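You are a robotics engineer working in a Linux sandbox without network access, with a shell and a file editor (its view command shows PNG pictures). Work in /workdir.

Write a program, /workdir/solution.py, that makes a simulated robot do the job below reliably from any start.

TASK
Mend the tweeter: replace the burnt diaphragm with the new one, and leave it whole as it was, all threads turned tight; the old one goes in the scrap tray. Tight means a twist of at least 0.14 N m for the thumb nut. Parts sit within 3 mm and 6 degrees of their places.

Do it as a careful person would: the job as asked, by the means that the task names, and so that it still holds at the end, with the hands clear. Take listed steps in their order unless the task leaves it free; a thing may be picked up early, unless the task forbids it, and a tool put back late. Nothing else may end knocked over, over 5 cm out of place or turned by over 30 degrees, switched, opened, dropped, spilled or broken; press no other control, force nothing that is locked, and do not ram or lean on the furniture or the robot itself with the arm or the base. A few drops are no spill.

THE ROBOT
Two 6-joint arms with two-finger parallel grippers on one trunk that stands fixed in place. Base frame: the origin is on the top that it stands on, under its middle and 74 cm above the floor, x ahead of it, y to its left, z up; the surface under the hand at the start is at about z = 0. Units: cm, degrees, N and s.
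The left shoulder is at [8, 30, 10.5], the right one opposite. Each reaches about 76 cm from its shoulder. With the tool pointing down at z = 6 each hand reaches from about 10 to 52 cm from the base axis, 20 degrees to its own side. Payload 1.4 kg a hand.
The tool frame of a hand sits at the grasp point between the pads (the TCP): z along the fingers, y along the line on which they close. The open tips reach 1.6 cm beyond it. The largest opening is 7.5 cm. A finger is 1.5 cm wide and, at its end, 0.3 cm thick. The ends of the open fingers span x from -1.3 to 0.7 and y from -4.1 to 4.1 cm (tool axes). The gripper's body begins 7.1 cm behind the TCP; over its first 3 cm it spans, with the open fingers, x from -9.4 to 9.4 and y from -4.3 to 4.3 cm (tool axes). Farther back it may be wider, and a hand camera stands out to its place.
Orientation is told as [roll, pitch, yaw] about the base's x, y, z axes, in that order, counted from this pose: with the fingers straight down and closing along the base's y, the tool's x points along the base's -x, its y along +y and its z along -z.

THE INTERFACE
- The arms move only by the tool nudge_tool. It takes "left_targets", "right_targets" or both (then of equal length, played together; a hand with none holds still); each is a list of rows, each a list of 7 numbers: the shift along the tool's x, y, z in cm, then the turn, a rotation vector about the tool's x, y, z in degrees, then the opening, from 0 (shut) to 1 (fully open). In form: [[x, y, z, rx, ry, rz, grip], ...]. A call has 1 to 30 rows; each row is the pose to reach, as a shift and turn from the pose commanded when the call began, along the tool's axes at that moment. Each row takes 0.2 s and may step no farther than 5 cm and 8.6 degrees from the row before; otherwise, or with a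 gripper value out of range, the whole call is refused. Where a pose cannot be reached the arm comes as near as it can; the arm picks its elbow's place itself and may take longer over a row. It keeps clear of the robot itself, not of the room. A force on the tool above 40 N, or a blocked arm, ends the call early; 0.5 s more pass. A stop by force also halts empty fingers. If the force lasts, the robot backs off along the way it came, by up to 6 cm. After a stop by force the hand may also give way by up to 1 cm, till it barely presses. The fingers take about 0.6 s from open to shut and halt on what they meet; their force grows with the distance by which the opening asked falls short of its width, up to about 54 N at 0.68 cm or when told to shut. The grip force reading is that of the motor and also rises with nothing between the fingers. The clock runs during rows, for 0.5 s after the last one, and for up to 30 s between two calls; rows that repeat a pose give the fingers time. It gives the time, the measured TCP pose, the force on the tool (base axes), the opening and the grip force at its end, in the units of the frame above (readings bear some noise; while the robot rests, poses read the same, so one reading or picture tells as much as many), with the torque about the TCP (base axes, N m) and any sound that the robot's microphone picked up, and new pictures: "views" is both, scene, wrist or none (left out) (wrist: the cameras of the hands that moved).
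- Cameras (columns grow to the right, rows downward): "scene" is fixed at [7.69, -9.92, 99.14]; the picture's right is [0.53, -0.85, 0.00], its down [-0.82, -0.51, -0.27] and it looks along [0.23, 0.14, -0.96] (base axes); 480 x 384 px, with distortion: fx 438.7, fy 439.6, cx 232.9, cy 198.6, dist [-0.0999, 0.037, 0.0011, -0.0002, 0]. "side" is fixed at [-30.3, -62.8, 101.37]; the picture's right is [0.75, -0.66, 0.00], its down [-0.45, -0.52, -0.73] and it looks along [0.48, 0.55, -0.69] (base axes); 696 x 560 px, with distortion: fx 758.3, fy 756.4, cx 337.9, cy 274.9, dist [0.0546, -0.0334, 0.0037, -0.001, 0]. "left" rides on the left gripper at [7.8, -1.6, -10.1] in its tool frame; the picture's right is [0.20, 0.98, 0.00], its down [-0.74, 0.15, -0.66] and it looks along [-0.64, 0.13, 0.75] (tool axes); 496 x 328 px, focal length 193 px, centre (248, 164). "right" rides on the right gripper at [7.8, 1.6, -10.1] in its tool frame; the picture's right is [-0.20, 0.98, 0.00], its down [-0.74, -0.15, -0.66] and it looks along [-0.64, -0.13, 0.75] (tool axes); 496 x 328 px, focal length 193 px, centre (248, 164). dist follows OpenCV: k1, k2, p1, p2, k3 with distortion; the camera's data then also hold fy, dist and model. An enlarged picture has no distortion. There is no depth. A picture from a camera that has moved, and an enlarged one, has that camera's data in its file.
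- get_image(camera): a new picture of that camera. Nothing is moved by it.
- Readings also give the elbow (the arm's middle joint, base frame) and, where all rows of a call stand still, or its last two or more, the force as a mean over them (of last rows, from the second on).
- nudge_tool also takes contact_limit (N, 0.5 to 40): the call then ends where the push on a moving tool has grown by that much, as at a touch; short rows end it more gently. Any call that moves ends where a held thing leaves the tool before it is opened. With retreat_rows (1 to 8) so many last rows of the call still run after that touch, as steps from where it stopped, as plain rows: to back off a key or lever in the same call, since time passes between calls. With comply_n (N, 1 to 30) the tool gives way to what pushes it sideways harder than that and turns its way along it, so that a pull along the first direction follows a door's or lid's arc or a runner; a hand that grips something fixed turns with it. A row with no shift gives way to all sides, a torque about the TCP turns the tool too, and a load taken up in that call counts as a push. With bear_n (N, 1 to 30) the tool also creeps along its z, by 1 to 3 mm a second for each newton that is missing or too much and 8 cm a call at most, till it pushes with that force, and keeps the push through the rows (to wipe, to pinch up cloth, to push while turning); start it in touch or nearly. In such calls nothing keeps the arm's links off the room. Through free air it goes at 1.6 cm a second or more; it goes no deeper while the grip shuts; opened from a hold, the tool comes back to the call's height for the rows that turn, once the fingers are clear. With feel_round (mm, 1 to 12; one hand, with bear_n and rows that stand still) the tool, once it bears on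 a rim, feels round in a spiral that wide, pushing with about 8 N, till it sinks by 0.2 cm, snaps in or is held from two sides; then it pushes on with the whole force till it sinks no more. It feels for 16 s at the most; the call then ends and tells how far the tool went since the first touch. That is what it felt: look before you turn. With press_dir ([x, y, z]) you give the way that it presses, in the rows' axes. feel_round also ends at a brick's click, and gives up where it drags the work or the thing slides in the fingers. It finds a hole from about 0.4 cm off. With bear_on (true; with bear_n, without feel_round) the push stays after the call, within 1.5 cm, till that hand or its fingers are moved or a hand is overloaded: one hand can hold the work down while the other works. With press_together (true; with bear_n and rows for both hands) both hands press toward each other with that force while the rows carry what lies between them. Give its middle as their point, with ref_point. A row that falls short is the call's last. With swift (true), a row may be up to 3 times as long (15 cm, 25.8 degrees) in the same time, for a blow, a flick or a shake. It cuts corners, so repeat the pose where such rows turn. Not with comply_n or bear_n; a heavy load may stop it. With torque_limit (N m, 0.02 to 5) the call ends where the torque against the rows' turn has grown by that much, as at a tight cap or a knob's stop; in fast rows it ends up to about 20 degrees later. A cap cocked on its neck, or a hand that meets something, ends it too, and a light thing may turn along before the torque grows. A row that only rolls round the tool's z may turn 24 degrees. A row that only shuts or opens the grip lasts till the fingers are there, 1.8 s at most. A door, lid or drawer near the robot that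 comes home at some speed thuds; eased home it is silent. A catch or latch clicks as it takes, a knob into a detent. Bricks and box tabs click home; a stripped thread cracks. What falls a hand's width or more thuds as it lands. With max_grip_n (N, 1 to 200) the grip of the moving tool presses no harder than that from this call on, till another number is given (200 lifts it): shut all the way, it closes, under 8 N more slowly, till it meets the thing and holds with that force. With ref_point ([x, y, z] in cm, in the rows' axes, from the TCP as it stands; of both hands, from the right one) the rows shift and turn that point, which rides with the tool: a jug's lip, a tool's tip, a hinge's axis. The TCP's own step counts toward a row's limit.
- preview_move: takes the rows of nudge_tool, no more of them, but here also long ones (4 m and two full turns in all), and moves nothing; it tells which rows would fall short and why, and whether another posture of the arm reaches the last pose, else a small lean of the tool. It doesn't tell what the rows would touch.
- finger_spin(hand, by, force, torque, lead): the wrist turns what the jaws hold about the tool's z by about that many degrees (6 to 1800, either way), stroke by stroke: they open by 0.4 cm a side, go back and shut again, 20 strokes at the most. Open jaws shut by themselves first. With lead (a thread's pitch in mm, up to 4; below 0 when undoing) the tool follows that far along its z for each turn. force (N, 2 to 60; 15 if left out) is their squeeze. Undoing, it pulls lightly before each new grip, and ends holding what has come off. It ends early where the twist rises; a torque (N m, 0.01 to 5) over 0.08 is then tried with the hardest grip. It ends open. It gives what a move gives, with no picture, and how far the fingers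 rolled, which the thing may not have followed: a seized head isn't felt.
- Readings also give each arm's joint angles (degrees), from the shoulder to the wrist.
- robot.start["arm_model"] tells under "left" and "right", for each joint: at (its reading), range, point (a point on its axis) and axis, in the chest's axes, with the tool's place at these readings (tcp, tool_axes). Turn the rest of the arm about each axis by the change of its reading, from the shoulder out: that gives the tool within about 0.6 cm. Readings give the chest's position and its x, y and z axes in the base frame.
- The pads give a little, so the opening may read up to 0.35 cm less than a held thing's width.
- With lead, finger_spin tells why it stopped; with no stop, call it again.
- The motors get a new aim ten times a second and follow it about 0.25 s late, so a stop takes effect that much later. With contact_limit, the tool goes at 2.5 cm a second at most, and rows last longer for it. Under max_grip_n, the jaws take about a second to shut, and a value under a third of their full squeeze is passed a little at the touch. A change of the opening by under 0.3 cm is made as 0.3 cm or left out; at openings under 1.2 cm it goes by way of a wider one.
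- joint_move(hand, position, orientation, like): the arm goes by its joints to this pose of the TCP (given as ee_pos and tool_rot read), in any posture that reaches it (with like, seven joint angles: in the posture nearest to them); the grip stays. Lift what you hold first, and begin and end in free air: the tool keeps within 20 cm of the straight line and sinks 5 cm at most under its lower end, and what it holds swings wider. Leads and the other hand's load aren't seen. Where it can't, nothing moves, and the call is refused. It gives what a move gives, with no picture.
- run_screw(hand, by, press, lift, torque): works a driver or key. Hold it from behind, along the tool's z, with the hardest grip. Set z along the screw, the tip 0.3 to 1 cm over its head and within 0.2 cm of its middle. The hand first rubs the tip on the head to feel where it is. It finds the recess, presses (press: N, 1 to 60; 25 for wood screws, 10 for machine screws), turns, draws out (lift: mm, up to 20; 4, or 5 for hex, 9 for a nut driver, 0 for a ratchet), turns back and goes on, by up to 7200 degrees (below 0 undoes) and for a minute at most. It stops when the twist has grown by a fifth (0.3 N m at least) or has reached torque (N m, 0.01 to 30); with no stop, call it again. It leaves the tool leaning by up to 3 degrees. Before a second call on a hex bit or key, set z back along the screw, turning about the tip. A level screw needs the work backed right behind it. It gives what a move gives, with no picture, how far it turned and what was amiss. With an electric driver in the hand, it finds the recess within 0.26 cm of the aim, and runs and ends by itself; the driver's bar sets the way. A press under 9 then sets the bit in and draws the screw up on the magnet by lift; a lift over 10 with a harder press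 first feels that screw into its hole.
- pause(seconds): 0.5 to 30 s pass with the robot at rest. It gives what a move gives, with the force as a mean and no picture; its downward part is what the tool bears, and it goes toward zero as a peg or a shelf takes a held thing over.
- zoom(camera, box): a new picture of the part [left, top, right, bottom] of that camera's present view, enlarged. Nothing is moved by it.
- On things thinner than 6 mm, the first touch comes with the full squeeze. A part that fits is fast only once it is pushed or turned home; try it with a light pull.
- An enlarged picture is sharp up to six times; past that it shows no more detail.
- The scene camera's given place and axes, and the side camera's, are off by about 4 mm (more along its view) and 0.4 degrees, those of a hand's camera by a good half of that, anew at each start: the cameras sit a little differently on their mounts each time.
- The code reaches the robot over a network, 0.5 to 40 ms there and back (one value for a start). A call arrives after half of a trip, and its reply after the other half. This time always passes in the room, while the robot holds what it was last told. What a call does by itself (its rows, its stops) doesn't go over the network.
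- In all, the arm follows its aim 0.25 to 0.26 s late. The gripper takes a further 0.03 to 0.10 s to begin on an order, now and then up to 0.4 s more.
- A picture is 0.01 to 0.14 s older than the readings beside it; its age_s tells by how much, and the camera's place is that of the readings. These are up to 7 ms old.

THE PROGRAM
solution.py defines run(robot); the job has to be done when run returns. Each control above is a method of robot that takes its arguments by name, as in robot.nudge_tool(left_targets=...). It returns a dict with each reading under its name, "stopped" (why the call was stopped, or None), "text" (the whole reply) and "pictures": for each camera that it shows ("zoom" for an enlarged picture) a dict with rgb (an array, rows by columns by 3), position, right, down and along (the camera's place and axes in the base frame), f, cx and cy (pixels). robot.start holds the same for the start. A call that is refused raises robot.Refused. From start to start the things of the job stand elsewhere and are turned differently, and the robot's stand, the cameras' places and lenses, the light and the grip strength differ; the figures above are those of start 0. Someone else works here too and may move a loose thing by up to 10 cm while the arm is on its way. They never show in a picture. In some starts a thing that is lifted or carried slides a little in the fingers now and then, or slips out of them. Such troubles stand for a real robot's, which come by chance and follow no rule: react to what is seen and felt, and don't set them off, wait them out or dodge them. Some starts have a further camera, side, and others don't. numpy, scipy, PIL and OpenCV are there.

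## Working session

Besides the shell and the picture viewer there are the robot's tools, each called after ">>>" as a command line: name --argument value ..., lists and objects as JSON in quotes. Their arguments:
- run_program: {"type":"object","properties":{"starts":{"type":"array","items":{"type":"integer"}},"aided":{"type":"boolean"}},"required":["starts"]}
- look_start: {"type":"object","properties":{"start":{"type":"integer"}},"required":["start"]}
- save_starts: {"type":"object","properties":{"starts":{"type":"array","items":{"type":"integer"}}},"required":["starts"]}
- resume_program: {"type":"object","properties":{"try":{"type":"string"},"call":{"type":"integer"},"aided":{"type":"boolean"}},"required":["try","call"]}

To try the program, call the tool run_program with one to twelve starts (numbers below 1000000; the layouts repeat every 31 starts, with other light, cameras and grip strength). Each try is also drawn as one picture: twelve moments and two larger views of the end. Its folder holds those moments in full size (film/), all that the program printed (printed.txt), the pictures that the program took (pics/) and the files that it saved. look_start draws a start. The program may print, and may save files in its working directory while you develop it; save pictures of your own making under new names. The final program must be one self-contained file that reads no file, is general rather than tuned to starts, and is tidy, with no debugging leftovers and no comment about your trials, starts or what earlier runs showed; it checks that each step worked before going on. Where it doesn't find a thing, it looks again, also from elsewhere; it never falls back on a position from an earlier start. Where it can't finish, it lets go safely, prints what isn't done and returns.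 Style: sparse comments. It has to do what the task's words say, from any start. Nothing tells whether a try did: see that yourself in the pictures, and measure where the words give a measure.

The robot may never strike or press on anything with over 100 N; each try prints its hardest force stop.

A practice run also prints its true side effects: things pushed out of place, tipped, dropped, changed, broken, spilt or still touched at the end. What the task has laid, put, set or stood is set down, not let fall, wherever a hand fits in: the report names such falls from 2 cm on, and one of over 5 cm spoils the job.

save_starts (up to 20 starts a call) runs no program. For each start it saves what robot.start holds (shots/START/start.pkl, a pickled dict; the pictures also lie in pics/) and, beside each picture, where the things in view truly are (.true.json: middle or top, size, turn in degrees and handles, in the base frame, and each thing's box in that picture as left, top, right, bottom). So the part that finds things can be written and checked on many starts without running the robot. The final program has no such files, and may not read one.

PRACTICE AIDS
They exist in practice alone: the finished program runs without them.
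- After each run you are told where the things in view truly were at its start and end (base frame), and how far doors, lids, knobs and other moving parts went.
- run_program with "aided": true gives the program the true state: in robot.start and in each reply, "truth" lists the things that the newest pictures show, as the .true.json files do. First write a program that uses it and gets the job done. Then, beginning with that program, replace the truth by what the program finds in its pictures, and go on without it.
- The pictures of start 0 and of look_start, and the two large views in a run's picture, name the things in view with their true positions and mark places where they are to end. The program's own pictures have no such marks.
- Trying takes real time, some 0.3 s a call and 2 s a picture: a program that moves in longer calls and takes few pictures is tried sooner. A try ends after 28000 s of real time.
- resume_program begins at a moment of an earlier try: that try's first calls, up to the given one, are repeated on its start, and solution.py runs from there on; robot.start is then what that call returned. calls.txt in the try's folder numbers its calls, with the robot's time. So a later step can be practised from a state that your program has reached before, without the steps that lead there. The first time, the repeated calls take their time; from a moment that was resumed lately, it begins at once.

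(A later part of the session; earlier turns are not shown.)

>>> run_program --starts '[310,311,312,313,314,315,316,317,318,319,320,321]'

```text
start 310: the program ran to its end; ended at 977 s after 592 calls; force stops 0; side effects: none; picture: runs/046_start310/film.png
truly, at the start (base frame, cm): new diaphragm middle [25.0, 18.8, 2.1], turned -33.0 degrees; back cover middle [32.0, 2.5, 8.5], turned -90.0 degrees; thumb nut middle [28.9, -1.5, 9.6], turned -90.0 degrees; thumb nut middle [35.8, 2.5, 9.6], turned -90.0 degrees; thumb nut middle [28.9, 6.5, 9.6], turned -90.0 degrees; scrap tray top [35.2, -19.0, 1.5], turned -93.0 degrees; scrap tray middle [35.2, -19.0, 2.4], turned -93.0 degrees; tweeter magnet middle [31.2, 2.5, 5.6], turned -90.0 degrees; tweeter leaflet middle [57.8, 5.0, 13.3], turned -90.0 degrees; brown job board middle [30.7, 2.5, 1.0], turned -90.0 degrees
truly, at the end (base frame, cm): back cover middle [32.0, 2.5, 8.5], turned -91.0 degrees; thumb nut middle [28.9, -1.5, 9.6], turned -141.0 degrees; thumb nut middle [35.8, 2.5, 9.6], turned -126.0 degrees; thumb nut middle [28.9, 6.5, 9.6], turned 130.0 degrees; burnt diaphragm middle [35.7, -19.1, 2.5], turned -86.0 degrees; scrap tray top [35.2, -19.0, 1.5], turned -93.0 degrees; valve carton middle [16.2, -90.8, 1.2], turned -10.0 degrees; scrap tray middle [35.2, -19.0, 2.4], turned -93.0 degrees
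The tweeter is mended.

start 311: the program ran to its end; ended at 1004 s after 660 calls; force stops 0; side effects: none; picture: runs/046_start311/film.png
truly, at the start (base frame, cm): new diaphragm middle [30.5, 17.6, 2.1], turned 124.0 degrees; back cover middle [32.0, 2.5, 8.5], turned -90.0 degrees; thumb nut middle [28.9, -1.5, 9.6], turned -90.0 degrees; thumb nut middle [35.8, 2.5, 9.6], turned -90.0 degrees; thumb nut middle [28.9, 6.5, 9.6], turned -90.0 degrees; scrap tray top [35.2, -19.0, 1.5], turned -93.0 degrees; scrap tray middle [35.2, -19.0, 2.4], turned -93.0 degrees; tweeter leaflet middle [56.8, 5.6, 13.3], turned -89.0 degrees; tweeter magnet middle [31.2, 2.5, 5.6], turned -90.0 degrees; brown job board middle [30.7, 2.5, 1.0], turned -90.0 degrees
truly, at the end (base frame, cm): new diaphragm middle [31.2, 2.6, 7.1], turned 149.0 degrees; back cover middle [32.0, 2.5, 8.5], turned -90.0 degrees; thumb nut middle [28.9, -1.5, 9.6], turned -61.0 degrees; thumb nut middle [35.8, 2.5, 9.6], turned -157.0 degrees; thumb nut middle [28.9, 6.5, 9.6], turned 148.0 degrees; burnt diaphragm middle [35.9, -18.9, 2.5], turned -91.0 degrees; scrap tray top [35.2, -19.0, 1.5], turned -93.0 degrees; valve carton middle [16.2, -90.8, 1.2], turned -10.0 degrees; scrap tray middle [35.2, -19.0, 2.4], turned -93.0 degrees
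the thumb nut 1 slipped out of the fingers
The tweeter is mended.

start 312: the program ran to its end; ended at 1000 s after 636 calls; force stops 0; side effects: none; picture: runs/046_start312/film.png
truly, at the start (base frame, cm): new diaphragm middle [27.7, 14.0, 2.1], turned 91.0 degrees; back cover middle [32.0, -2.5, 8.5], turned -90.0 degrees; thumb nut middle [28.9, -6.5, 9.6], turned -90.0 degrees; thumb nut middle [35.8, -2.5, 9.6], turned -90.0 degrees; thumb nut middle [28.9, 1.5, 9.6], turned -90.0 degrees; scrap tray top [35.2, -24.0, 1.5], turned -93.0 degrees; scrap tray middle [35.2, -24.0, 2.4], turned -93.0 degrees; tweeter magnet middle [31.2, -2.5, 5.6], turned -90.0 degrees; tweeter leaflet middle [56.9, -4.2, 13.3], turned -90.0 degrees; brown job board middle [30.7, -2.5, 1.0], turned -90.0 degrees
truly, at the end (base frame, cm): back cover middle [32.0, -2.5, 8.5], turned -91.0 degrees; thumb nut middle [28.9, -6.5, 9.6], turned -160.0 degrees; thumb nut middle [35.8, -2.5, 9.6], turned -31.0 degrees; thumb nut middle [28.9, 1.5, 9.6], turned -167.0 degrees; burnt diaphragm middle [35.7, -24.2, 2.5], turned -88.0 degrees; scrap tray top [35.2, -24.0, 1.5], turned -93.0 degrees; scrap tray middle [35.2, -24.0, 2.4], turned -93.0 degrees; valve carton middle [16.2, -95.8, 1.2], turned -10.0 degrees
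the back cover is not where it was
The tweeter is mended.

start 313: the program ran to its end; ended at 924 s after 563 calls; force stops 0; side effects: none; picture: runs/046_start313/film.png
truly, at the start (base frame, cm): new diaphragm middle [26.1, 14.7, 2.1], turned -71.0 degrees; back cover middle [32.0, 2.5, 8.5], turned -90.0 degrees; thumb nut middle [28.9, -1.5, 9.6], turned -90.0 degrees; thumb nut middle [35.8, 2.5, 9.6], turned -90.0 degrees; thumb nut middle [28.9, 6.5, 9.6], turned -90.0 degrees; scrap tray top [35.2, -19.0, 1.5], turned -93.0 degrees; scrap tray middle [35.2, -19.0, 2.4], turned -93.0 degrees; tweeter magnet middle [31.2, 2.5, 5.6], turned -90.0 degrees; brown job board middle [30.7, 2.5, 1.0], turned -90.0 degrees; tweeter leaflet middle [57.0, 1.0, 13.3], turned -91.0 degrees
truly, at the end (base frame, cm): back cover middle [32.0, 2.6, 8.5], turned -89.0 degrees; thumb nut middle [29.0, -1.4, 9.6], turned -107.0 degrees; thumb nut middle [35.8, 2.7, 9.6], turned -160.0 degrees; thumb nut middle [28.8, 6.6, 9.6], turned -161.0 degrees; burnt diaphragm middle [35.7, -18.8, 2.5], turned -78.0 degrees; scrap tray top [35.2, -19.0, 1.5], turned -93.0 degrees; valve carton middle [16.2, -90.8, 1.2], turned -10.0 degrees; scrap tray middle [35.2, -19.0, 2.4], turned -93.0 degrees
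The tweeter is mended.

start 314: the program ran to its end; ended at 989 s after 615 calls; force stops 0; side effects: none; picture: runs/046_start314/film.png
truly, at the start (base frame, cm): new diaphragm middle [34.2, 13.9, 2.1], turned -29.0 degrees; back cover middle [37.0, -7.5, 8.5], turned -90.0 degrees; thumb nut middle [33.9, -11.5, 9.6], turned -90.0 degrees; thumb nut middle [40.8, -7.5, 9.6], turned -90.0 degrees; thumb nut middle [33.9, -3.5, 9.6], turned -90.0 degrees; scrap tray top [40.2, -29.0, 1.5], turned -93.0 degrees; scrap tray middle [40.2, -29.0, 2.4], turned -93.0 degrees; tweeter magnet middle [36.2, -7.5, 5.6], turned -90.0 degrees; brown job board middle [35.7, -7.5, 1.0], turned -90.0 degrees; tweeter leaflet middle [62.1, -6.6, 13.3], turned -88.0 degrees
truly, at the end (base frame, cm): back cover middle [37.0, -7.5, 8.5], turned -90.0 degrees; thumb nut middle [33.9, -11.5, 9.6], turned -148.0 degrees; thumb nut middle [40.8, -7.5, 9.6], turned -174.0 degrees; thumb nut middle [33.9, -3.5, 9.6], turned -118.0 degrees; burnt diaphragm middle [40.7, -28.9, 2.5], turned -89.0 degrees; scrap tray top [40.2, -29.0, 1.5], turned -93.0 degrees; scrap tray middle [40.2, -29.0, 2.4], turned -93.0 degrees
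The tweeter is mended.

start 315: the program ran to its end; ended at 968 s after 621 calls; force stops 0; side effects: none; picture: runs/046_start315/film.png
truly, at the start (base frame, cm): new diaphragm middle [25.9, 20.0, 2.1], turned -116.0 degrees; back cover middle [32.0, 2.5, 8.5], turned -90.0 degrees; thumb nut middle [28.9, -1.5, 9.6], turned -90.0 degrees; thumb nut middle [35.8, 2.5, 9.6], turned -90.0 degrees; thumb nut middle [28.9, 6.5, 9.6], turned -90.0 degrees; scrap tray top [35.2, -19.0, 1.5], turned -93.0 degrees; scrap tray middle [35.2, -19.0, 2.4], turned -93.0 degrees; tweeter magnet middle [31.2, 2.5, 5.6], turned -90.0 degrees; brown job board middle [30.7, 2.5, 1.0], turned -90.0 degrees; tweeter leaflet middle [56.0, 2.5, 13.3], turned -90.0 degrees
truly, at the end (base frame, cm): back cover middle [32.0, 2.5, 8.5], turned -90.0 degrees; thumb nut middle [28.9, -1.5, 9.6], turned -150.0 degrees; thumb nut middle [35.8, 2.5, 9.6], turned 124.0 degrees; thumb nut middle [28.9, 6.5, 9.6], turned 146.0 degrees; burnt diaphragm middle [35.9, -18.9, 2.5], turned -68.0 degrees; scrap tray top [35.2, -19.0, 1.5], turned -93.0 degrees; valve carton middle [16.2, -90.8, 1.2], turned -10.0 degrees; scrap tray middle [35.2, -19.0, 2.4], turned -93.0 degrees
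the new diaphragm slipped out of the fingers
The tweeter is mended.

start 316: the program ran to its end; ended at 906 s after 569 calls; force stops 0; side effects: none; picture: runs/046_start316/film.png
truly, at the start (base frame, cm): new diaphragm middle [30.4, 2.4, 2.1], turned 92.0 degrees; back cover middle [37.0, 12.5, 8.5], turned -90.0 degrees; thumb nut middle [33.9, 8.5, 9.6], turned -90.0 degrees; thumb nut middle [40.8, 12.5, 9.6], turned -90.0 degrees; thumb nut middle [33.9, 16.5, 9.6], turned -90.0 degrees; scrap tray top [40.2, -9.0, 1.5], turned -93.0 degrees; tweeter magnet middle [36.2, 12.5, 5.6], turned -90.0 degrees; brown job board middle [35.7, 12.5, 1.0], turned -90.0 degrees; scrap tray middle [40.2, -9.0, 2.4], turned -93.0 degrees; tweeter leaflet middle [62.3, 14.9, 13.3], turned -88.0 degrees
truly, at the end (base frame, cm): back cover middle [37.0, 12.5, 8.5], turned -90.0 degrees; thumb nut middle [33.9, 8.5, 9.6], turned -160.0 degrees; thumb nut middle [40.8, 12.5, 9.6], turned -149.0 degrees; thumb nut middle [33.9, 16.5, 9.6], turned -144.0 degrees; burnt diaphragm middle [40.8, -8.8, 2.5], turned -123.0 degrees; scrap tray top [40.2, -9.0, 1.5], turned -93.0 degrees; valve carton middle [21.2, -80.8, 1.2], turned -10.0 degrees; brown mailer left inner wall middle [9.7, -90.7, 0.2], turned to -0.0 degrees (shut 90.0, open 0.0); brown mailer left wall top middle [9.7, -93.8, 0.2], turned to -0.0 degrees (shut 90.0, open 0.0); brown mailer left lid wing middle [25.7, -99.0, 0.2], turned to 0.0 degrees (shut 90.0, open 0.0); brown mailer left outer wall middle [9.7, -97.0, 0.2], turned to -0.0 degrees (shut 90.0, open 0.0)
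truly, parts that move: brown mailer left inner wall turns from 90 (shut) to 0 (open) degrees: -0 at the start, -0 to -0 on the way, -0 at the end; brown mailer left wall top turns from 90 (shut) to 0 (open) degrees: -0 at the start, -0 to -0 on the way, -0 at the end; brown mailer left lid wing turns from 90 (shut) to 0 (open) degrees: 0 at the start, 0 to 0 on the way, 0 at the end; brown mailer left outer wall turns from 90 (shut) to 0 (open) degrees: -0 at the start, -0 to -0 on the way, -0 at the end
the new diaphragm slipped out of the fingers
The tweeter is mended.

start 317: the program ran to its end; ended at 981 s after 606 calls; force stops 0; side effects: none; picture: runs/046_start317/film.png
truly, at the start (base frame, cm): new diaphragm middle [38.8, 14.9, 2.1], turned 95.0 degrees; back cover middle [32.0, 2.5, 8.5], turned -90.0 degrees; thumb nut middle [28.9, -1.5, 9.6], turned -90.0 degrees; thumb nut middle [35.8, 2.5, 9.6], turned -90.0 degrees; thumb nut middle [28.9, 6.5, 9.6], turned -90.0 degrees; scrap tray top [35.2, -19.0, 1.5], turned -93.0 degrees; scrap tray middle [35.2, -19.0, 2.4], turned -93.0 degrees; tweeter leaflet middle [56.7, 5.7, 13.3], turned -90.0 degrees; tweeter magnet middle [31.2, 2.5, 5.6], turned -90.0 degrees; brown job board middle [30.7, 2.5, 1.0], turned -90.0 degrees
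truly, at the end (base frame, cm): new diaphragm middle [31.2, 2.5, 7.1], turned 117.0 degrees; back cover middle [32.0, 2.5, 8.5], turned -90.0 degrees; thumb nut middle [28.9, -1.5, 9.6], turned -97.0 degrees; thumb nut middle [35.8, 2.5, 9.6], turned -149.0 degrees; thumb nut middle [28.9, 6.5, 9.6], turned -161.0 degrees; burnt diaphragm middle [36.0, -19.2, 2.5], turned -92.0 degrees; scrap tray top [35.2, -19.0, 1.5], turned -93.0 degrees; valve carton middle [16.2, -90.8, 1.2], turned -10.0 degrees; scrap tray middle [35.2, -19.0, 2.4], turned -93.0 degrees
the back cover slipped out of the fingers
the thumb nut 1 is not where it was
The tweeter is mended.

start 318: the program ran to its end; ended at 975 s after 601 calls; force stops 0; side effects: none; picture: runs/046_start318/film.png
truly, at the start (base frame, cm): new diaphragm middle [27.4, 15.0, 2.1], turned -148.0 degrees; back cover middle [32.0, 2.5, 8.5], turned -90.0 degrees; thumb nut middle [28.9, -1.5, 9.6], turned -90.0 degrees; thumb nut middle [35.8, 2.5, 9.6], turned -90.0 degrees; thumb nut middle [28.9, 6.5, 9.6], turned -90.0 degrees; scrap tray top [35.2, -19.0, 1.5], turned -93.0 degrees; scrap tray middle [35.2, -19.0, 2.4], turned -93.0 degrees; tweeter magnet middle [31.2, 2.5, 5.6], turned -90.0 degrees; brown job board middle [30.7, 2.5, 1.0], turned -90.0 degrees; tweeter leaflet middle [57.0, 3.3, 13.3], turned -90.0 degrees
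truly, at the end (base frame, cm): back cover middle [32.0, 2.5, 8.5], turned -90.0 degrees; thumb nut middle [28.9, -1.4, 9.6], turned -106.0 degrees; thumb nut middle [35.8, 2.6, 9.6], turned 155.0 degrees; thumb nut middle [28.9, 6.5, 9.6], turned -162.0 degrees; burnt diaphragm middle [36.0, -18.8, 2.5], turned -69.0 degrees; scrap tray top [35.2, -19.0, 1.5], turned -93.0 degrees; valve carton middle [16.2, -90.8, 1.2], turned -10.0 degrees; scrap tray middle [35.2, -19.0, 2.4], turned -93.0 degrees
the hand is blocked
The tweeter is mended.

start 319: the program ran to its end; ended at 965 s after 603 calls; force stops 0; side effects: none; picture: runs/046_start319/film.png
truly, at the start (base frame, cm): new diaphragm middle [25.1, 17.0, 2.1], turned -34.0 degrees; back cover middle [32.0, 2.5, 8.5], turned -90.0 degrees; thumb nut middle [28.9, -1.5, 9.6], turned -90.0 degrees; thumb nut middle [35.8, 2.5, 9.6], turned -90.0 degrees; thumb nut middle [28.9, 6.5, 9.6], turned -90.0 degrees; scrap tray top [35.2, -19.0, 1.5], turned -93.0 degrees; scrap tray middle [35.2, -19.0, 2.4], turned -93.0 degrees; tweeter magnet middle [31.2, 2.5, 5.6], turned -90.0 degrees; brown job board middle [30.7, 2.5, 1.0], turned -90.0 degrees; tweeter leaflet middle [57.0, -0.3, 13.3], turned -88.0 degrees
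truly, at the end (base frame, cm): back cover middle [32.0, 2.5, 8.5], turned -90.0 degrees; thumb nut middle [28.9, -1.5, 9.6], turned -48.0 degrees; thumb nut middle [35.8, 2.5, 9.6], turned -101.0 degrees; thumb nut middle [28.9, 6.5, 9.6], turned -162.0 degrees; burnt diaphragm middle [35.5, -19.1, 2.5], turned -70.0 degrees; scrap tray top [35.2, -19.0, 1.5], turned -93.0 degrees; valve carton middle [16.2, -90.8, 1.2], turned -10.0 degrees; scrap tray middle [35.2, -19.0, 2.4], turned -93.0 degrees
The tweeter is mended.

start 320: the program ran to its end; ended at 989 s after 600 calls; force stops 0; side effects: none; picture: runs/046_start320/film.png
truly, at the start (base frame, cm): new diaphragm middle [33.4, 5.6, 2.1], turned -32.0 degrees; back cover middle [37.0, -7.5, 8.5], turned -90.0 degrees; thumb nut middle [33.9, -11.5, 9.6], turned -90.0 degrees; thumb nut middle [40.8, -7.5, 9.6], turned -90.0 degrees; thumb nut middle [33.9, -3.5, 9.6], turned -90.0 degrees; scrap tray top [37.1, -20.9, 1.5], turned 4.0 degrees; scrap tray middle [37.1, -20.9, 2.4], turned 4.0 degrees; tweeter magnet middle [36.2, -7.5, 5.6], turned -90.0 degrees; brown job board middle [35.7, -7.5, 1.0], turned -90.0 degrees; tweeter leaflet middle [61.4, -6.8, 13.3], turned -90.0 degrees
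truly, at the end (base frame, cm): back cover middle [37.1, -7.5, 8.5], turned -90.0 degrees; thumb nut middle [33.9, -11.5, 9.6], turned -128.0 degrees; thumb nut middle [40.8, -7.5, 9.6], turned -116.0 degrees; thumb nut middle [33.9, -3.5, 9.6], turned -42.0 degrees; burnt diaphragm middle [37.0, -20.2, 2.5], turned -20.0 degrees; scrap tray top [37.1, -20.9, 1.5], turned 4.0 degrees; scrap tray middle [37.1, -20.9, 2.4], turned 4.0 degrees
no bare place is seen for the thumb nut 3
the thumb nut 2 slipped out of the fingers
The tweeter is mended.

start 321: the program ran to its end; ended at 951 s after 593 calls; force stops 0; side effects: none; picture: runs/046_start321/film.png
truly, at the start (base frame, cm): new diaphragm middle [30.3, 9.5, 2.1], turned 13.0 degrees; back cover middle [32.0, -2.5, 8.5], turned -90.0 degrees; thumb nut middle [28.9, -6.5, 9.6], turned -90.0 degrees; thumb nut middle [35.8, -2.5, 9.6], turned -90.0 degrees; thumb nut middle [28.9, 1.5, 9.6], turned -90.0 degrees; scrap tray top [35.2, -24.0, 1.5], turned -93.0 degrees; scrap tray middle [35.2, -24.0, 2.4], turned -93.0 degrees; tweeter magnet middle [31.2, -2.5, 5.6], turned -90.0 degrees; tweeter leaflet middle [57.4, -4.9, 13.3], turned -90.0 degrees; brown job board middle [30.7, -2.5, 1.0], turned -90.0 degrees
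truly, at the end (base frame, cm): back cover middle [32.1, -2.5, 8.5], turned -90.0 degrees; thumb nut middle [28.9, -6.5, 9.6], turned -167.0 degrees; thumb nut middle [35.8, -2.5, 9.6], turned -42.0 degrees; thumb nut middle [28.9, 1.5, 9.6], turned -41.0 degrees; burnt diaphragm middle [35.8, -24.1, 2.5], turned -88.0 degrees; scrap tray top [35.2, -24.0, 1.5], turned -93.0 degrees; scrap tray middle [35.2, -24.0, 2.4], turned -93.0 degrees; valve carton middle [16.2, -95.8, 1.2], turned -10.0 degrees
The tweeter is mended.
```

View /workdir/runs/046_start320/film.png

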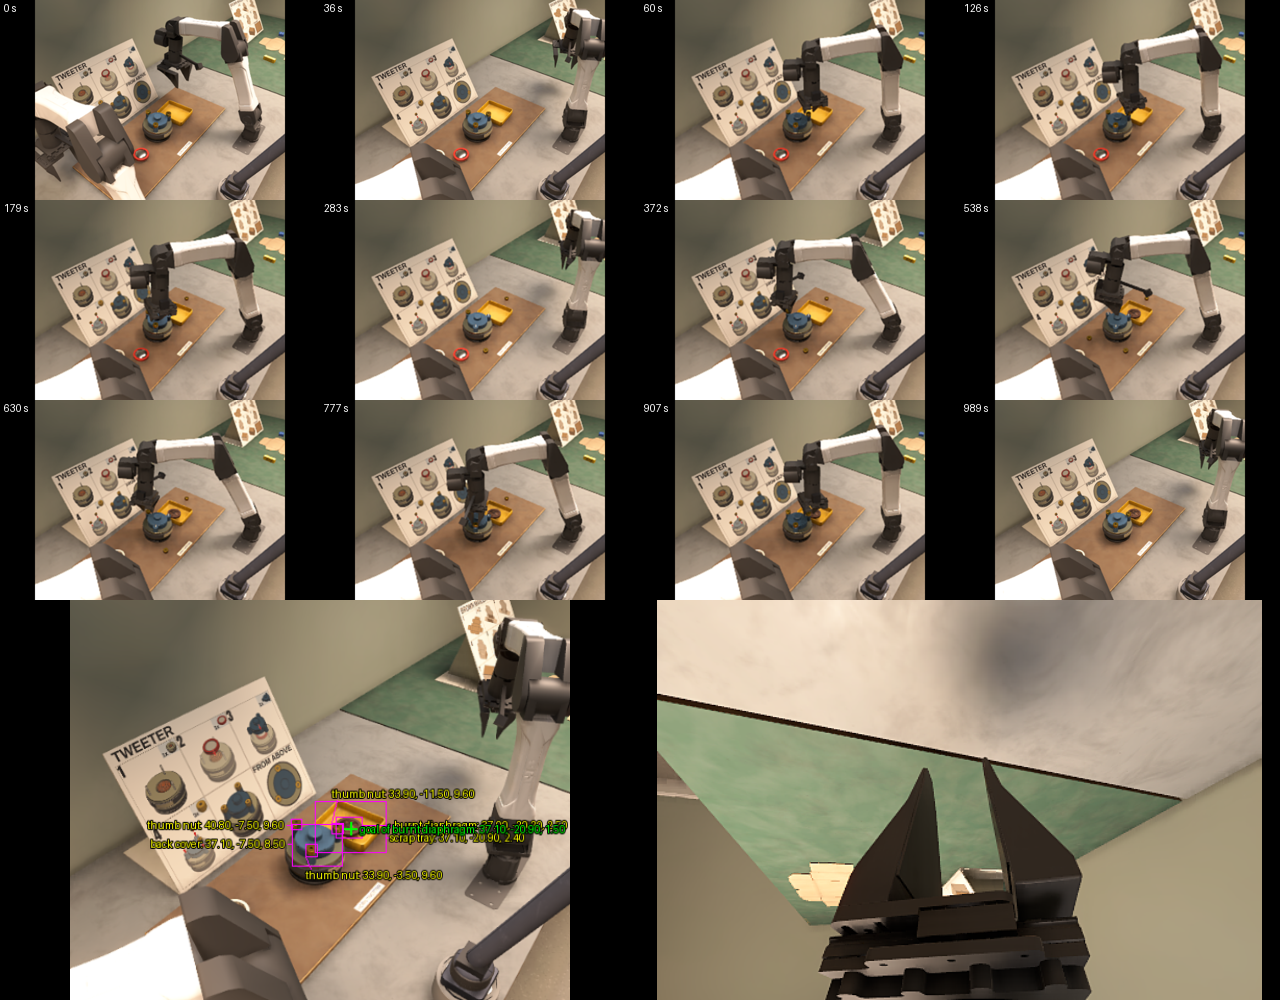

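View /workdir/runs/046_start316/film.png

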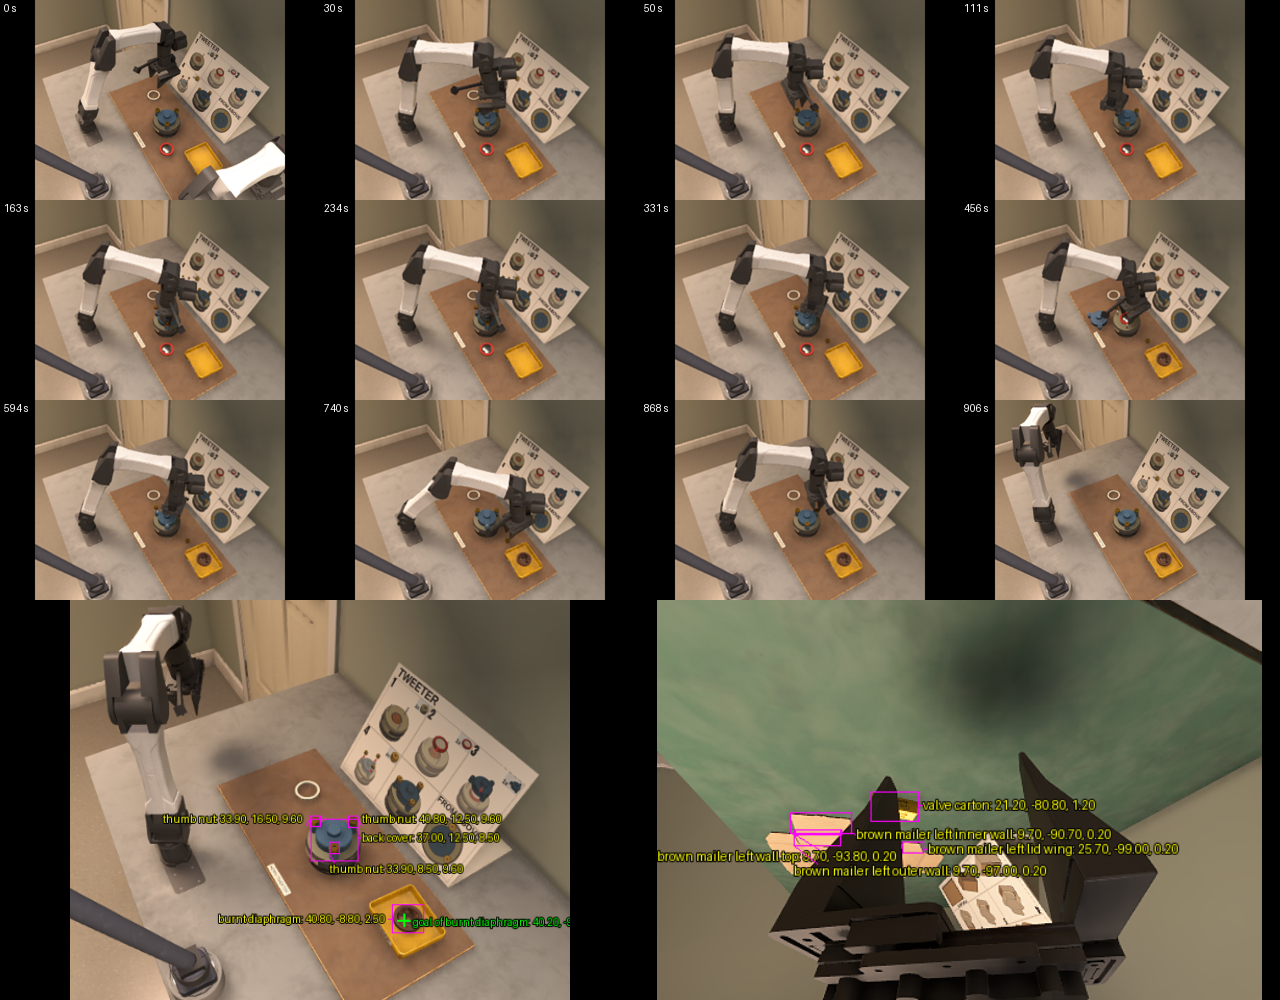

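```bash
cd /workdir && cp solution.py sol_046.py; ls runs/046_start316 runs/046_start316/film; head -5 runs/046_start316/calls.txt | cut -c1-300; tail -12 runs/046_start316/calls.txt | cut -c1-300
```

```text
runs/046_start316:
calls.txt
film
film.png
pics
printed.txt
solution.py

runs/046_start316/film:
00_0s.png
01_30s.png
02_50s.png
03_111s.png
04_163s.png
05_234s.png
06_331s.png
07_456s.png
08_594s.png
09_740s.png
10_868s.png
11_906s.png
1 0.1 s zoom
2 0.1 s zoom
3 0.2 s zoom
4 0.2 s zoom
5 4.0 s nudge_tool
558 893.9 s zoom
559 895.0 s nudge_tool
560 896.3 s nudge_tool
561 897.8 s nudge_tool
562 898.9 s nudge_tool
563 899.8 s nudge_tool
564 899.8 s zoom
565 900.0 s zoom
566 905.4 s nudge_tool
567 905.4 s get_image
568 905.5 s get_image
569 905.5 s get_image
```

>>> run_program --starts '[322,323,324,325,326,327,328,329,330,331]'

```text
start 322: the program ran to its end; ended at 1313 s after 883 calls; force stops 0; side effects: none; picture: runs/047_start322/film.png
truly, at the start (base frame, cm): new diaphragm middle [41.1, 25.9, 2.1], turned 41.0 degrees; back cover middle [32.0, 7.5, 8.5], turned -90.0 degrees; thumb nut middle [28.9, 3.5, 9.6], turned -90.0 degrees; thumb nut middle [35.8, 7.5, 9.6], turned -90.0 degrees; thumb nut middle [28.9, 11.5, 9.6], turned -90.0 degrees; scrap tray top [35.2, -14.0, 1.5], turned -93.0 degrees; scrap tray middle [35.2, -14.0, 2.4], turned -93.0 degrees; tweeter magnet middle [31.2, 7.5, 5.6], turned -90.0 degrees; tweeter leaflet middle [56.9, 10.3, 13.3], turned -90.0 degrees; brown job board middle [30.7, 7.5, 1.0], turned -90.0 degrees
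truly, at the end (base frame, cm): back cover middle [32.0, 7.5, 8.5], turned -90.0 degrees; thumb nut middle [28.9, 3.6, 9.6], turned 176.0 degrees; thumb nut middle [35.8, 7.5, 9.6], turned 136.0 degrees; thumb nut middle [28.9, 11.5, 9.6], turned -126.0 degrees; burnt diaphragm middle [35.9, -13.9, 2.5], turned -66.0 degrees; scrap tray top [35.2, -14.0, 1.5], turned -93.0 degrees; valve carton middle [16.2, -85.8, 1.2], turned -10.0 degrees
the thumb nut 2 slipped out of the fingers
the thumb nut 2 does not enter its seat
the thumb nut 2 does not enter its seat
the hand is blocked
The tweeter is mended.

start 323: the program ran to its end; ended at 893 s after 546 calls; force stops 0; side effects: none; picture: runs/047_start323/film.png
truly, at the start (base frame, cm): new diaphragm middle [40.1, 39.7, 2.1], turned 12.0 degrees; back cover middle [32.0, 12.5, 8.5], turned -90.0 degrees; thumb nut middle [28.9, 8.5, 9.6], turned -90.0 degrees; thumb nut middle [35.8, 12.5, 9.6], turned -90.0 degrees; thumb nut middle [28.9, 16.5, 9.6], turned -90.0 degrees; scrap tray top [35.2, -9.0, 1.5], turned -93.0 degrees; tweeter magnet middle [31.2, 12.5, 5.6], turned -90.0 degrees; brown job board middle [30.7, 12.5, 1.0], turned -90.0 degrees; tweeter leaflet middle [57.9, 13.1, 13.3], turned -90.0 degrees; scrap tray middle [35.2, -9.0, 2.4], turned -93.0 degrees
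truly, at the end (base frame, cm): back cover middle [32.1, 12.5, 8.5], turned -90.0 degrees; thumb nut middle [28.9, 8.6, 9.6], turned 165.0 degrees; thumb nut middle [35.8, 12.5, 9.6], turned -147.0 degrees; thumb nut middle [29.0, 16.5, 9.6], turned -150.0 degrees; burnt diaphragm middle [35.9, -9.1, 2.5], turned -123.0 degrees; scrap tray top [35.2, -9.0, 1.5], turned -93.0 degrees; valve carton middle [16.2, -80.8, 1.2], turned -10.0 degrees; brown mailer left inner wall middle [4.7, -90.7, 0.2], turned to -0.0 degrees (shut 90.0, open 0.0); brown mailer left wall top middle [4.7, -93.8, 0.2], turned to -0.0 degrees (shut 90.0, open 0.0); brown mailer left back ear middle [12.6, -98.1, 0.2], turned to 0.0 degrees (shut 90.0, open 0.0)
truly, parts that move: brown mailer left inner wall turns from 90 (shut) to 0 (open) degrees: -0 at the start, -0 to -0 on the way, -0 at the end; brown mailer left lid wing turns from 90 (shut) to 0 (open) degrees: 0 at the start, 0 to 0 on the way, 0 at the end; brown mailer left back ear turns from 90 (shut) to 0 (open) degrees: 0 at the start, 0 to 0 on the way, 0 at the end; brown mailer left wall top turns from 90 (shut) to 0 (open) degrees: -0 at the start, -0 to -0 on the way, -0 at the end
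The tweeter is mended.

start 324: the program ran to its end; ended at 908 s after 577 calls; force stops 0; side effects: none; picture: runs/047_start324/film.png
truly, at the start (base frame, cm): new diaphragm middle [29.6, 20.5, 2.1], turned -175.0 degrees; back cover middle [32.0, 2.5, 8.5], turned -90.0 degrees; thumb nut middle [28.9, -1.5, 9.6], turned -90.0 degrees; thumb nut middle [35.8, 2.5, 9.6], turned -90.0 degrees; thumb nut middle [28.9, 6.5, 9.6], turned -90.0 degrees; scrap tray top [35.2, -19.0, 1.5], turned -93.0 degrees; scrap tray middle [35.2, -19.0, 2.4], turned -93.0 degrees; tweeter magnet middle [31.2, 2.5, 5.6], turned -90.0 degrees; brown job board middle [30.7, 2.5, 1.0], turned -90.0 degrees; tweeter leaflet middle [57.5, 3.6, 13.3], turned -91.0 degrees
truly, at the end (base frame, cm): new diaphragm middle [31.2, 2.6, 7.1], turned -156.0 degrees; back cover middle [32.1, 2.5, 8.5], turned -90.0 degrees; thumb nut middle [28.9, -1.5, 9.6], turned -141.0 degrees; thumb nut middle [35.8, 2.5, 9.6], turned -163.0 degrees; thumb nut middle [28.9, 6.5, 9.6], turned -164.0 degrees; burnt diaphragm middle [35.5, -19.2, 2.5], turned -78.0 degrees; scrap tray top [35.2, -19.0, 1.5], turned -93.0 degrees; valve carton middle [16.2, -90.8, 1.2], turned -10.0 degrees; scrap tray middle [35.2, -19.0, 2.4], turned -93.0 degrees
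The tweeter is mended.

start 325: the program ran to its end; ended at 1040 s after 643 calls; force stops 0; side effects: none; picture: runs/047_start325/film.png
truly, at the start (base frame, cm): new diaphragm middle [24.3, 13.2, 2.1], turned 179.0 degrees; back cover middle [37.0, 7.5, 8.5], turned -90.0 degrees; thumb nut middle [33.9, 3.5, 9.6], turned -90.0 degrees; thumb nut middle [40.8, 7.5, 9.6], turned -90.0 degrees; thumb nut middle [33.9, 11.5, 9.6], turned -90.0 degrees; scrap tray top [40.2, -14.0, 1.5], turned -93.0 degrees; scrap tray middle [40.2, -14.0, 2.4], turned -93.0 degrees; tweeter magnet middle [36.2, 7.5, 5.6], turned -90.0 degrees; brown job board middle [35.7, 7.5, 1.0], turned -90.0 degrees; tweeter leaflet middle [61.3, 5.2, 13.3], turned -90.0 degrees
truly, at the end (base frame, cm): back cover middle [37.0, 7.5, 8.5], turned -90.0 degrees; thumb nut middle [33.9, 3.5, 9.6], turned -146.0 degrees; thumb nut middle [40.8, 7.5, 9.6], turned -144.0 degrees; thumb nut middle [33.9, 11.5, 9.6], turned -106.0 degrees; burnt diaphragm middle [40.8, -14.0, 2.5], turned -87.0 degrees; scrap tray top [40.2, -14.0, 1.5], turned -93.0 degrees; valve carton middle [21.2, -85.8, 1.2], turned -10.0 degrees; brown mailer left inner wall middle [9.7, -95.7, 0.2], turned to -0.0 degrees (shut 90.0, open 0.0)
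truly, parts that move: brown mailer left inner wall turns from 90 (shut) to 0 (open) degrees: -0 at the start, -0 to -0 on the way, -0 at the end
the thumb nut 2 slipped out of the fingers
the scrap tray is not seen clearly
The tweeter is mended.

start 326: the program ran to its end; ended at 1133 s after 703 calls; force stops 0; side effects: none; picture: runs/047_start326/film.png
truly, at the start (base frame, cm): new diaphragm middle [39.8, 14.2, 2.2], turned 14.0 degrees; back cover middle [32.0, -7.5, 8.5], turned -90.0 degrees; thumb nut middle [28.9, -11.5, 9.6], turned -90.0 degrees; thumb nut middle [35.8, -7.5, 9.6], turned -90.0 degrees; thumb nut middle [28.9, -3.5, 9.6], turned -90.0 degrees; scrap tray top [35.2, -29.0, 1.5], turned -93.0 degrees; scrap tray middle [35.2, -29.0, 2.4], turned -93.0 degrees; tweeter magnet middle [31.2, -7.5, 5.6], turned -90.0 degrees; tweeter leaflet middle [56.5, -9.0, 13.3], turned -90.0 degrees; brown job board middle [30.7, -7.5, 1.0], turned -90.0 degrees
truly, at the end (base frame, cm): back cover middle [32.1, -7.5, 8.5], turned -90.0 degrees; thumb nut middle [28.9, -11.5, 9.6], turned -156.0 degrees; thumb nut middle [35.8, -7.5, 9.6], turned -142.0 degrees; thumb nut middle [28.9, -3.5, 9.6], turned -134.0 degrees; burnt diaphragm middle [36.0, -29.0, 2.5], turned -87.0 degrees; scrap tray top [35.2, -29.0, 1.5], turned -93.0 degrees; scrap tray middle [35.2, -29.0, 2.4], turned -93.0 degrees
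the thumb nut 2 slipped out of the fingers
the back cover is not in its seat
the back cover is not where it was
the back cover is not where it was
the back cover is not where it was
the back cover is not where it was
the back cover is not where it was
the back cover is not where it was
the back cover is not where it was
the back cover is not where it was
the back cover is not where it was
the back cover is not where it was
The tweeter is mended.

start 327: the program ran to its end; ended at 909 s after 553 calls; force stops 0; side effects: none; picture: runs/047_start327/film.png
truly, at the start (base frame, cm): new diaphragm middle [34.8, 15.2, 2.1], turned 98.0 degrees; back cover middle [32.0, 2.5, 8.5], turned -90.0 degrees; thumb nut middle [28.9, -1.5, 9.6], turned -90.0 degrees; thumb nut middle [35.8, 2.5, 9.6], turned -90.0 degrees; thumb nut middle [28.9, 6.5, 9.6], turned -90.0 degrees; scrap tray top [35.2, -19.0, 1.5], turned -93.0 degrees; scrap tray middle [35.2, -19.0, 2.4], turned -93.0 degrees; tweeter magnet middle [31.2, 2.5, 5.6], turned -90.0 degrees; brown job board middle [30.7, 2.5, 1.0], turned -90.0 degrees; tweeter leaflet middle [56.0, 2.5, 13.3], turned -90.0 degrees
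truly, at the end (base frame, cm): new diaphragm middle [31.2, 2.5, 7.1], turned 114.0 degrees; back cover middle [32.0, 2.6, 8.5], turned -90.0 degrees; thumb nut middle [28.9, -1.5, 9.6], turned -101.0 degrees; thumb nut middle [35.8, 2.5, 9.6], turned -162.0 degrees; thumb nut middle [28.9, 6.5, 9.6], turned -161.0 degrees; burnt diaphragm middle [35.7, -19.0, 2.5], turned -78.0 degrees; scrap tray top [35.2, -19.0, 1.5], turned -93.0 degrees; valve carton middle [16.2, -90.8, 1.2], turned -10.0 degrees; scrap tray middle [35.2, -19.0, 2.4], turned -93.0 degrees
The tweeter is mended.

start 328: the program ran to its end; ended at 972 s after 597 calls; force stops 0; side effects: none; picture: runs/047_start328/film.png
truly, at the start (base frame, cm): new diaphragm middle [31.5, 38.2, 2.1], turned 12.0 degrees; back cover middle [32.0, 12.5, 8.5], turned -90.0 degrees; thumb nut middle [28.9, 8.5, 9.6], turned -90.0 degrees; thumb nut middle [35.8, 12.5, 9.6], turned -90.0 degrees; thumb nut middle [28.9, 16.5, 9.6], turned -90.0 degrees; scrap tray top [35.2, -9.0, 1.5], turned -93.0 degrees; tweeter magnet middle [31.2, 12.5, 5.6], turned -90.0 degrees; brown job board middle [30.7, 12.5, 1.0], turned -90.0 degrees; scrap tray middle [35.2, -9.0, 2.4], turned -93.0 degrees; tweeter leaflet middle [56.9, 10.0, 13.3], turned -89.0 degrees
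truly, at the end (base frame, cm): back cover middle [32.0, 12.5, 8.5], turned -90.0 degrees; thumb nut middle [28.9, 8.5, 9.6], turned 164.0 degrees; thumb nut middle [35.8, 12.5, 9.6], turned -147.0 degrees; thumb nut middle [28.9, 16.5, 9.6], turned -148.0 degrees; burnt diaphragm middle [36.0, -9.0, 2.5], turned -123.0 degrees; scrap tray top [35.2, -9.0, 1.5], turned -93.0 degrees; valve carton middle [16.2, -80.8, 1.2], turned -10.0 degrees; brown mailer left inner wall middle [4.7, -90.7, 0.2], turned to -0.0 degrees (shut 90.0, open 0.0); brown mailer left wall top middle [4.7, -93.8, 0.2], turned to -0.0 degrees (shut 90.0, open 0.0); brown mailer left lid wing middle [20.7, -99.0, 0.2], turned to 0.0 degrees (shut 90.0, open 0.0); brown mailer left back ear middle [12.6, -98.1, 0.2], turned to 0.0 degrees (shut 90.0, open 0.0)
truly, parts that move: brown mailer left inner wall turns from 90 (shut) to 0 (open) degrees: -0 at the start, -0 to -0 on the way, -0 at the end; brown mailer left lid wing turns from 90 (shut) to 0 (open) degrees: 0 at the start, 0 to 0 on the way, 0 at the end; brown mailer left back ear turns from 90 (shut) to 0 (open) degrees: 0 at the start, 0 to 0 on the way, 0 at the end; brown mailer left wall top turns from 90 (shut) to 0 (open) degrees: -0 at the start, -0 to -0 on the way, -0 at the end
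the thumb nut 3 is not where it was
the thumb nut 3 is not where it was
the thumb nut 3 is not where it was
The tweeter is mended.

start 329: the program ran to its end; ended at 909 s after 559 calls; force stops 0; side effects: none; picture: runs/047_start329/film.png
truly, at the start (base frame, cm): new diaphragm middle [43.0, 38.2, 2.1], turned 134.0 degrees; back cover middle [37.0, 12.5, 8.5], turned -90.0 degrees; thumb nut middle [33.9, 8.5, 9.6], turned -90.0 degrees; thumb nut middle [40.8, 12.5, 9.6], turned -90.0 degrees; thumb nut middle [33.9, 16.5, 9.6], turned -90.0 degrees; scrap tray top [40.2, -9.0, 1.5], turned -93.0 degrees; tweeter magnet middle [36.2, 12.5, 5.6], turned -90.0 degrees; brown job board middle [35.7, 12.5, 1.0], turned -90.0 degrees; scrap tray middle [40.2, -9.0, 2.4], turned -93.0 degrees; tweeter leaflet middle [61.4, 13.0, 13.3], turned -89.0 degrees
truly, at the end (base frame, cm): back cover middle [37.0, 12.5, 8.5], turned -90.0 degrees; thumb nut middle [33.9, 8.5, 9.6], turned -151.0 degrees; thumb nut middle [40.8, 12.5, 9.6], turned -146.0 degrees; thumb nut middle [33.9, 16.5, 9.6], turned -147.0 degrees; burnt diaphragm middle [41.7, -9.1, 2.5], turned -122.0 degrees; scrap tray top [40.2, -9.0, 1.5], turned -93.0 degrees; valve carton middle [21.2, -80.8, 1.2], turned -10.0 degrees; brown mailer left inner wall middle [9.7, -90.7, 0.2], turned to -0.0 degrees (shut 90.0, open 0.0); brown mailer left wall top middle [9.7, -93.8, 0.2], turned to -0.0 degrees (shut 90.0, open 0.0); brown mailer left lid wing middle [25.7, -99.0, 0.2], turned to 0.0 degrees (shut 90.0, open 0.0); brown mailer left outer wall middle [9.7, -97.0, 0.2], turned to -0.0 degrees (shut 90.0, open 0.0)
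truly, parts that move: brown mailer left inner wall turns from 90 (shut) to 0 (open) degrees: -0 at the start, -0 to -0 on the way, -0 at the end; brown mailer left back ear turns from 90 (shut) to 0 (open) degrees: 0 at the start, 0 to 0 on the way, 0 at the end; brown mailer left lid wing turns from 90 (shut) to 0 (open) degrees: 0 at the start, 0 to 0 on the way, 0 at the end; brown mailer left outer wall turns from 90 (shut) to 0 (open) degrees: -0 at the start, -0 to -0 on the way, -0 at the end; brown mailer left wall top turns from 90 (shut) to 0 (open) degrees: -0 at the start, -0 to -0 on the way, -0 at the end
The tweeter is mended.

start 330: the program ran to its end; ended at 937 s after 594 calls; force stops 0; side effects: none; picture: runs/047_start330/film.png
truly, at the start (base frame, cm): new diaphragm middle [25.2, 13.0, 2.1], turned 54.0 degrees; back cover middle [37.0, 7.5, 8.5], turned -90.0 degrees; thumb nut middle [33.9, 3.5, 9.6], turned -90.0 degrees; thumb nut middle [40.8, 7.5, 9.6], turned -90.0 degrees; thumb nut middle [33.9, 11.5, 9.6], turned -90.0 degrees; scrap tray top [40.2, -14.0, 1.5], turned -93.0 degrees; scrap tray middle [40.2, -14.0, 2.4], turned -93.0 degrees; tweeter magnet middle [36.2, 7.5, 5.6], turned -90.0 degrees; brown job board middle [35.7, 7.5, 1.0], turned -90.0 degrees; tweeter leaflet middle [61.8, 4.5, 13.3], turned -91.0 degrees
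truly, at the end (base frame, cm): back cover middle [37.0, 7.4, 8.5], turned -90.0 degrees; thumb nut middle [33.9, 3.5, 9.6], turned 109.0 degrees; thumb nut middle [40.8, 7.5, 9.6], turned -146.0 degrees; thumb nut middle [33.9, 11.5, 9.6], turned -150.0 degrees; burnt diaphragm middle [41.1, -14.0, 2.5], turned -60.0 degrees; scrap tray top [40.2, -14.0, 1.5], turned -93.0 degrees; valve carton middle [21.2, -85.8, 1.2], turned -10.0 degrees; brown mailer left inner wall middle [9.7, -95.7, 0.2], turned to -0.0 degrees (shut 90.0, open 0.0)
truly, parts that move: brown mailer left inner wall turns from 90 (shut) to 0 (open) degrees: -0 at the start, -0 to -0 on the way, -0 at the end
The tweeter is mended.

start 331: the program ran to its end; ended at 921 s after 556 calls; force stops 0; side effects: none; picture: runs/047_start331/film.png
truly, at the start (base frame, cm): new diaphragm middle [33.7, 14.3, 2.1], turned 143.0 degrees; back cover middle [32.0, 2.5, 8.5], turned -90.0 degrees; thumb nut middle [28.9, -1.5, 9.6], turned -90.0 degrees; thumb nut middle [35.8, 2.5, 9.6], turned -90.0 degrees; thumb nut middle [28.9, 6.5, 9.6], turned -90.0 degrees; scrap tray top [35.2, -19.0, 1.5], turned -93.0 degrees; scrap tray middle [35.2, -19.0, 2.4], turned -93.0 degrees; tweeter magnet middle [31.2, 2.5, 5.6], turned -90.0 degrees; brown job board middle [30.7, 2.5, 1.0], turned -90.0 degrees; tweeter leaflet middle [56.5, 3.0, 13.3], turned -91.0 degrees
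truly, at the end (base frame, cm): new diaphragm middle [31.2, 2.5, 7.1], turned 156.0 degrees; back cover middle [32.0, 2.5, 8.5], turned -90.0 degrees; thumb nut middle [28.9, -1.5, 9.6], turned -94.0 degrees; thumb nut middle [35.8, 2.5, 9.6], turned -81.0 degrees; thumb nut middle [28.9, 6.5, 9.6], turned -175.0 degrees; burnt diaphragm middle [35.9, -18.8, 2.5], turned -78.0 degrees; scrap tray top [35.2, -19.0, 1.5], turned -93.0 degrees; valve carton middle [16.2, -90.8, 1.2], turned -10.0 degrees; scrap tray middle [35.2, -19.0, 2.4], turned -93.0 degrees
The tweeter is mended.
```

```bash
cd /workdir; cmp solution.py sol_046.py && echo same; ls runs/047_start326/pics | wc -l; ls runs/047_start326/pics | head -5; cat runs/047_start326/printed.txt; cat pk.py; cat src/dev.py
```

```text
same
472
000_left.json
000_left.png
000_right.json
000_right.png
000_scene.json
the thumb nut 2 slipped out of the fingers
the back cover is not in its seat
the back cover is not where it was
the back cover is not where it was
the back cover is not where it was
the back cover is not where it was
the back cover is not where it was
the back cover is not where it was
the back cover is not where it was
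the back cover is not where it was
the back cover is not where it was
the back cover is not where it was
The tweeter is mended.
import sys,glob,cv2,numpy as np
from mont import mont
# pk.py cols width run_start:sNNN ...
cols,w=int(sys.argv[1]),int(sys.argv[2]); ims=[];L=[]
for a in sys.argv[3:]:
    r,ss=a.split(':')
    for s in ss.split(','):
        f=sorted(glob.glob(f'runs/{r.replace("_","_start")}/s{int(s):03d}_*.jpg'))[0]; i=cv2.imread(f); k=min(w/i.shape[1],w*.7/i.shape[0])
        ims.append(cv2.resize(i,None,fx=k,fy=k,interpolation=cv2.INTER_AREA)); L.append(r.split('_')[1]+' '+f.split('/')[-1][1:-4])
mont(ims,cols,'v/a.jpg',L)
import pickle, time, os
np.set_printoptions(precision=2, suppress=True, linewidth=220)
_LOG=[None]; _N=[0]; _T=[0.0]; _C=[0]
def log(*a):
    if _LOG[0] is None: _LOG[0]=open('log.txt','a')
    print('[%d %.0fs]'%(_C[0],_T[0]),*[('%.2f'%x if isinstance(x,(float,np.floating)) else x) for x in a],file=_LOG[0],flush=True)
def dev_call(rig,name,args):
    o=rig.state; _T[0]=o['time']
    sd=args.get('hand') or ('left' if 'left_targets' in args else 'right')
    known=('time','left_ee','left_tool','left_force','left_ft','left_finger','left_grip','left_joint a','left_elbow','right_ee','right_tool','right_force','right_ft','right_finger','right_grip','right_joint a','right_elbow','chest','left joints allow','right joints allow')
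    extra=[l for l in o['text'].split('\n') if not l.startswith(known)]
    a={k:v for k,v in args.items() if k not in ('views','hand') and 'targets' not in k}
    r=args.get(sd+'_targets')
    log('    .',name[:6],sd[0],'' if r is None else '%d>%s'%(len(r),np.array(r[-1])),a or '','p',np.array(o[sd+'_ee_pos']),np.array(o[sd+'_tool_rot']),'F',o[sd+'_force'],'Tz',o[sd+'_ft_torque'][2],'gap',o[sd+'_finger_gap'],o[sd+'_gripper_force'],'q',o[sd+'_joint angles'][4],o[sd+'_joint angles'][6],o['stopped'] or '',' | '.join(extra))
def snap(view,name,*data):
    im=view.rgb[:,:,::-1].copy(); im[(cv2.morphologyEx(view.hidden,cv2.MORPH_GRADIENT,np.ones((2,2)))>0)]=(255,0,255)
    L=getattr(view,'last',None)
    if L:
        for p,g in zip(L['uv'],L['good']): cv2.circle(im,tuple(int(x) for x in np.clip(p,-1e4,1e4)*16),14,(0,255,0) if g else (0,0,255),-1,cv2.LINE_AA,4)
    _N[0]+=1; fn='s%03d_%s'%(_N[0],name); cv2.imwrite(fn+'.jpg',im)
    if data:
        d=dict(view.__dict__); d.pop('image'); pickle.dump((d,data),open(fn+'.pkl','wb'))
    return fn
class Counted:
    def __init__(s,r): s._r=r; s.start=r.start; s.Refused=r.Refused
    def __getattr__(s,n):
        f=getattr(s._r,n)
        def g(**k):
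            _C[0]+=1; return f(**k)
        return g
def truth(rig,*names,cams=('scene','side')):
    out=[]
    for c in cams:
        if c not in rig.lenses: continue
        for t in rig.robot.get_image(camera=c).get('truth',[]):
            if 'centre' in t and any(n in t['name'] for n in names):
                x=(t['name'],t['centre'],t['yaw'],t['tilt'])
                if x not in out: out.append(x)
    log('TRUTH',out); return out
def side_shot(rig,p,r,name):
    for c in ('scene','side'):
        if c in rig.lenses:
            X=apply(inv(rig.lenses[c].pose),p); snap(rig.enlarge(c,[X-[r,r,0],X+[r,r,0]]),name+c)
def checkpoint(job,tag):
    job.rig.call('pause',seconds=.5)
    f=open('cp_%s_%d.pkl'%(tag,_C[0]),'wb'); Pick(f).dump((job,_C[0],_N[0])); f.close(); log('R checkpoint',tag,_C[0])
def restore(robot,blob):
    import base64, io
    job,_C[0],_N[0]=Unpick(io.BytesIO(base64.b64decode(blob))).load()
    for p,q in zip(job.parts,[diaphragm(job.old.name),diaphragm(job.new.name),back_cover()]+[thumb_nut(k) for k in range(3)]):
        for k in ('flip','ears','tilts','least_lean'): setattr(p,k,getattr(q,k))
    job.rig.robot=Counted(robot); job.rig.state=robot.start; job.rig.call('pause',seconds=.5)
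    return job
class Pick(pickle.Pickler):
    def persistent_id(s,o):
        if isinstance(o,type) and o.__name__ in globals() and o.__module__==Pick.__module__: return o.__name__
        if isinstance(o,Counted) or (isinstance(o,dict) and 'left_ee_pos' in o) or (isinstance(o,np.ndarray) and o.size>150000): return 'None'
        for n in ('DIAPHRAGM','NUT','COVER'):
            if o is globals().get(n): return n
class Unpick(pickle.Unpickler):
    def persistent_load(s,n): return globals().get(n)
def dev_step(job):
    if job.tray is not None: checkpoint(job,'s')
def dev_start(job): pass
```

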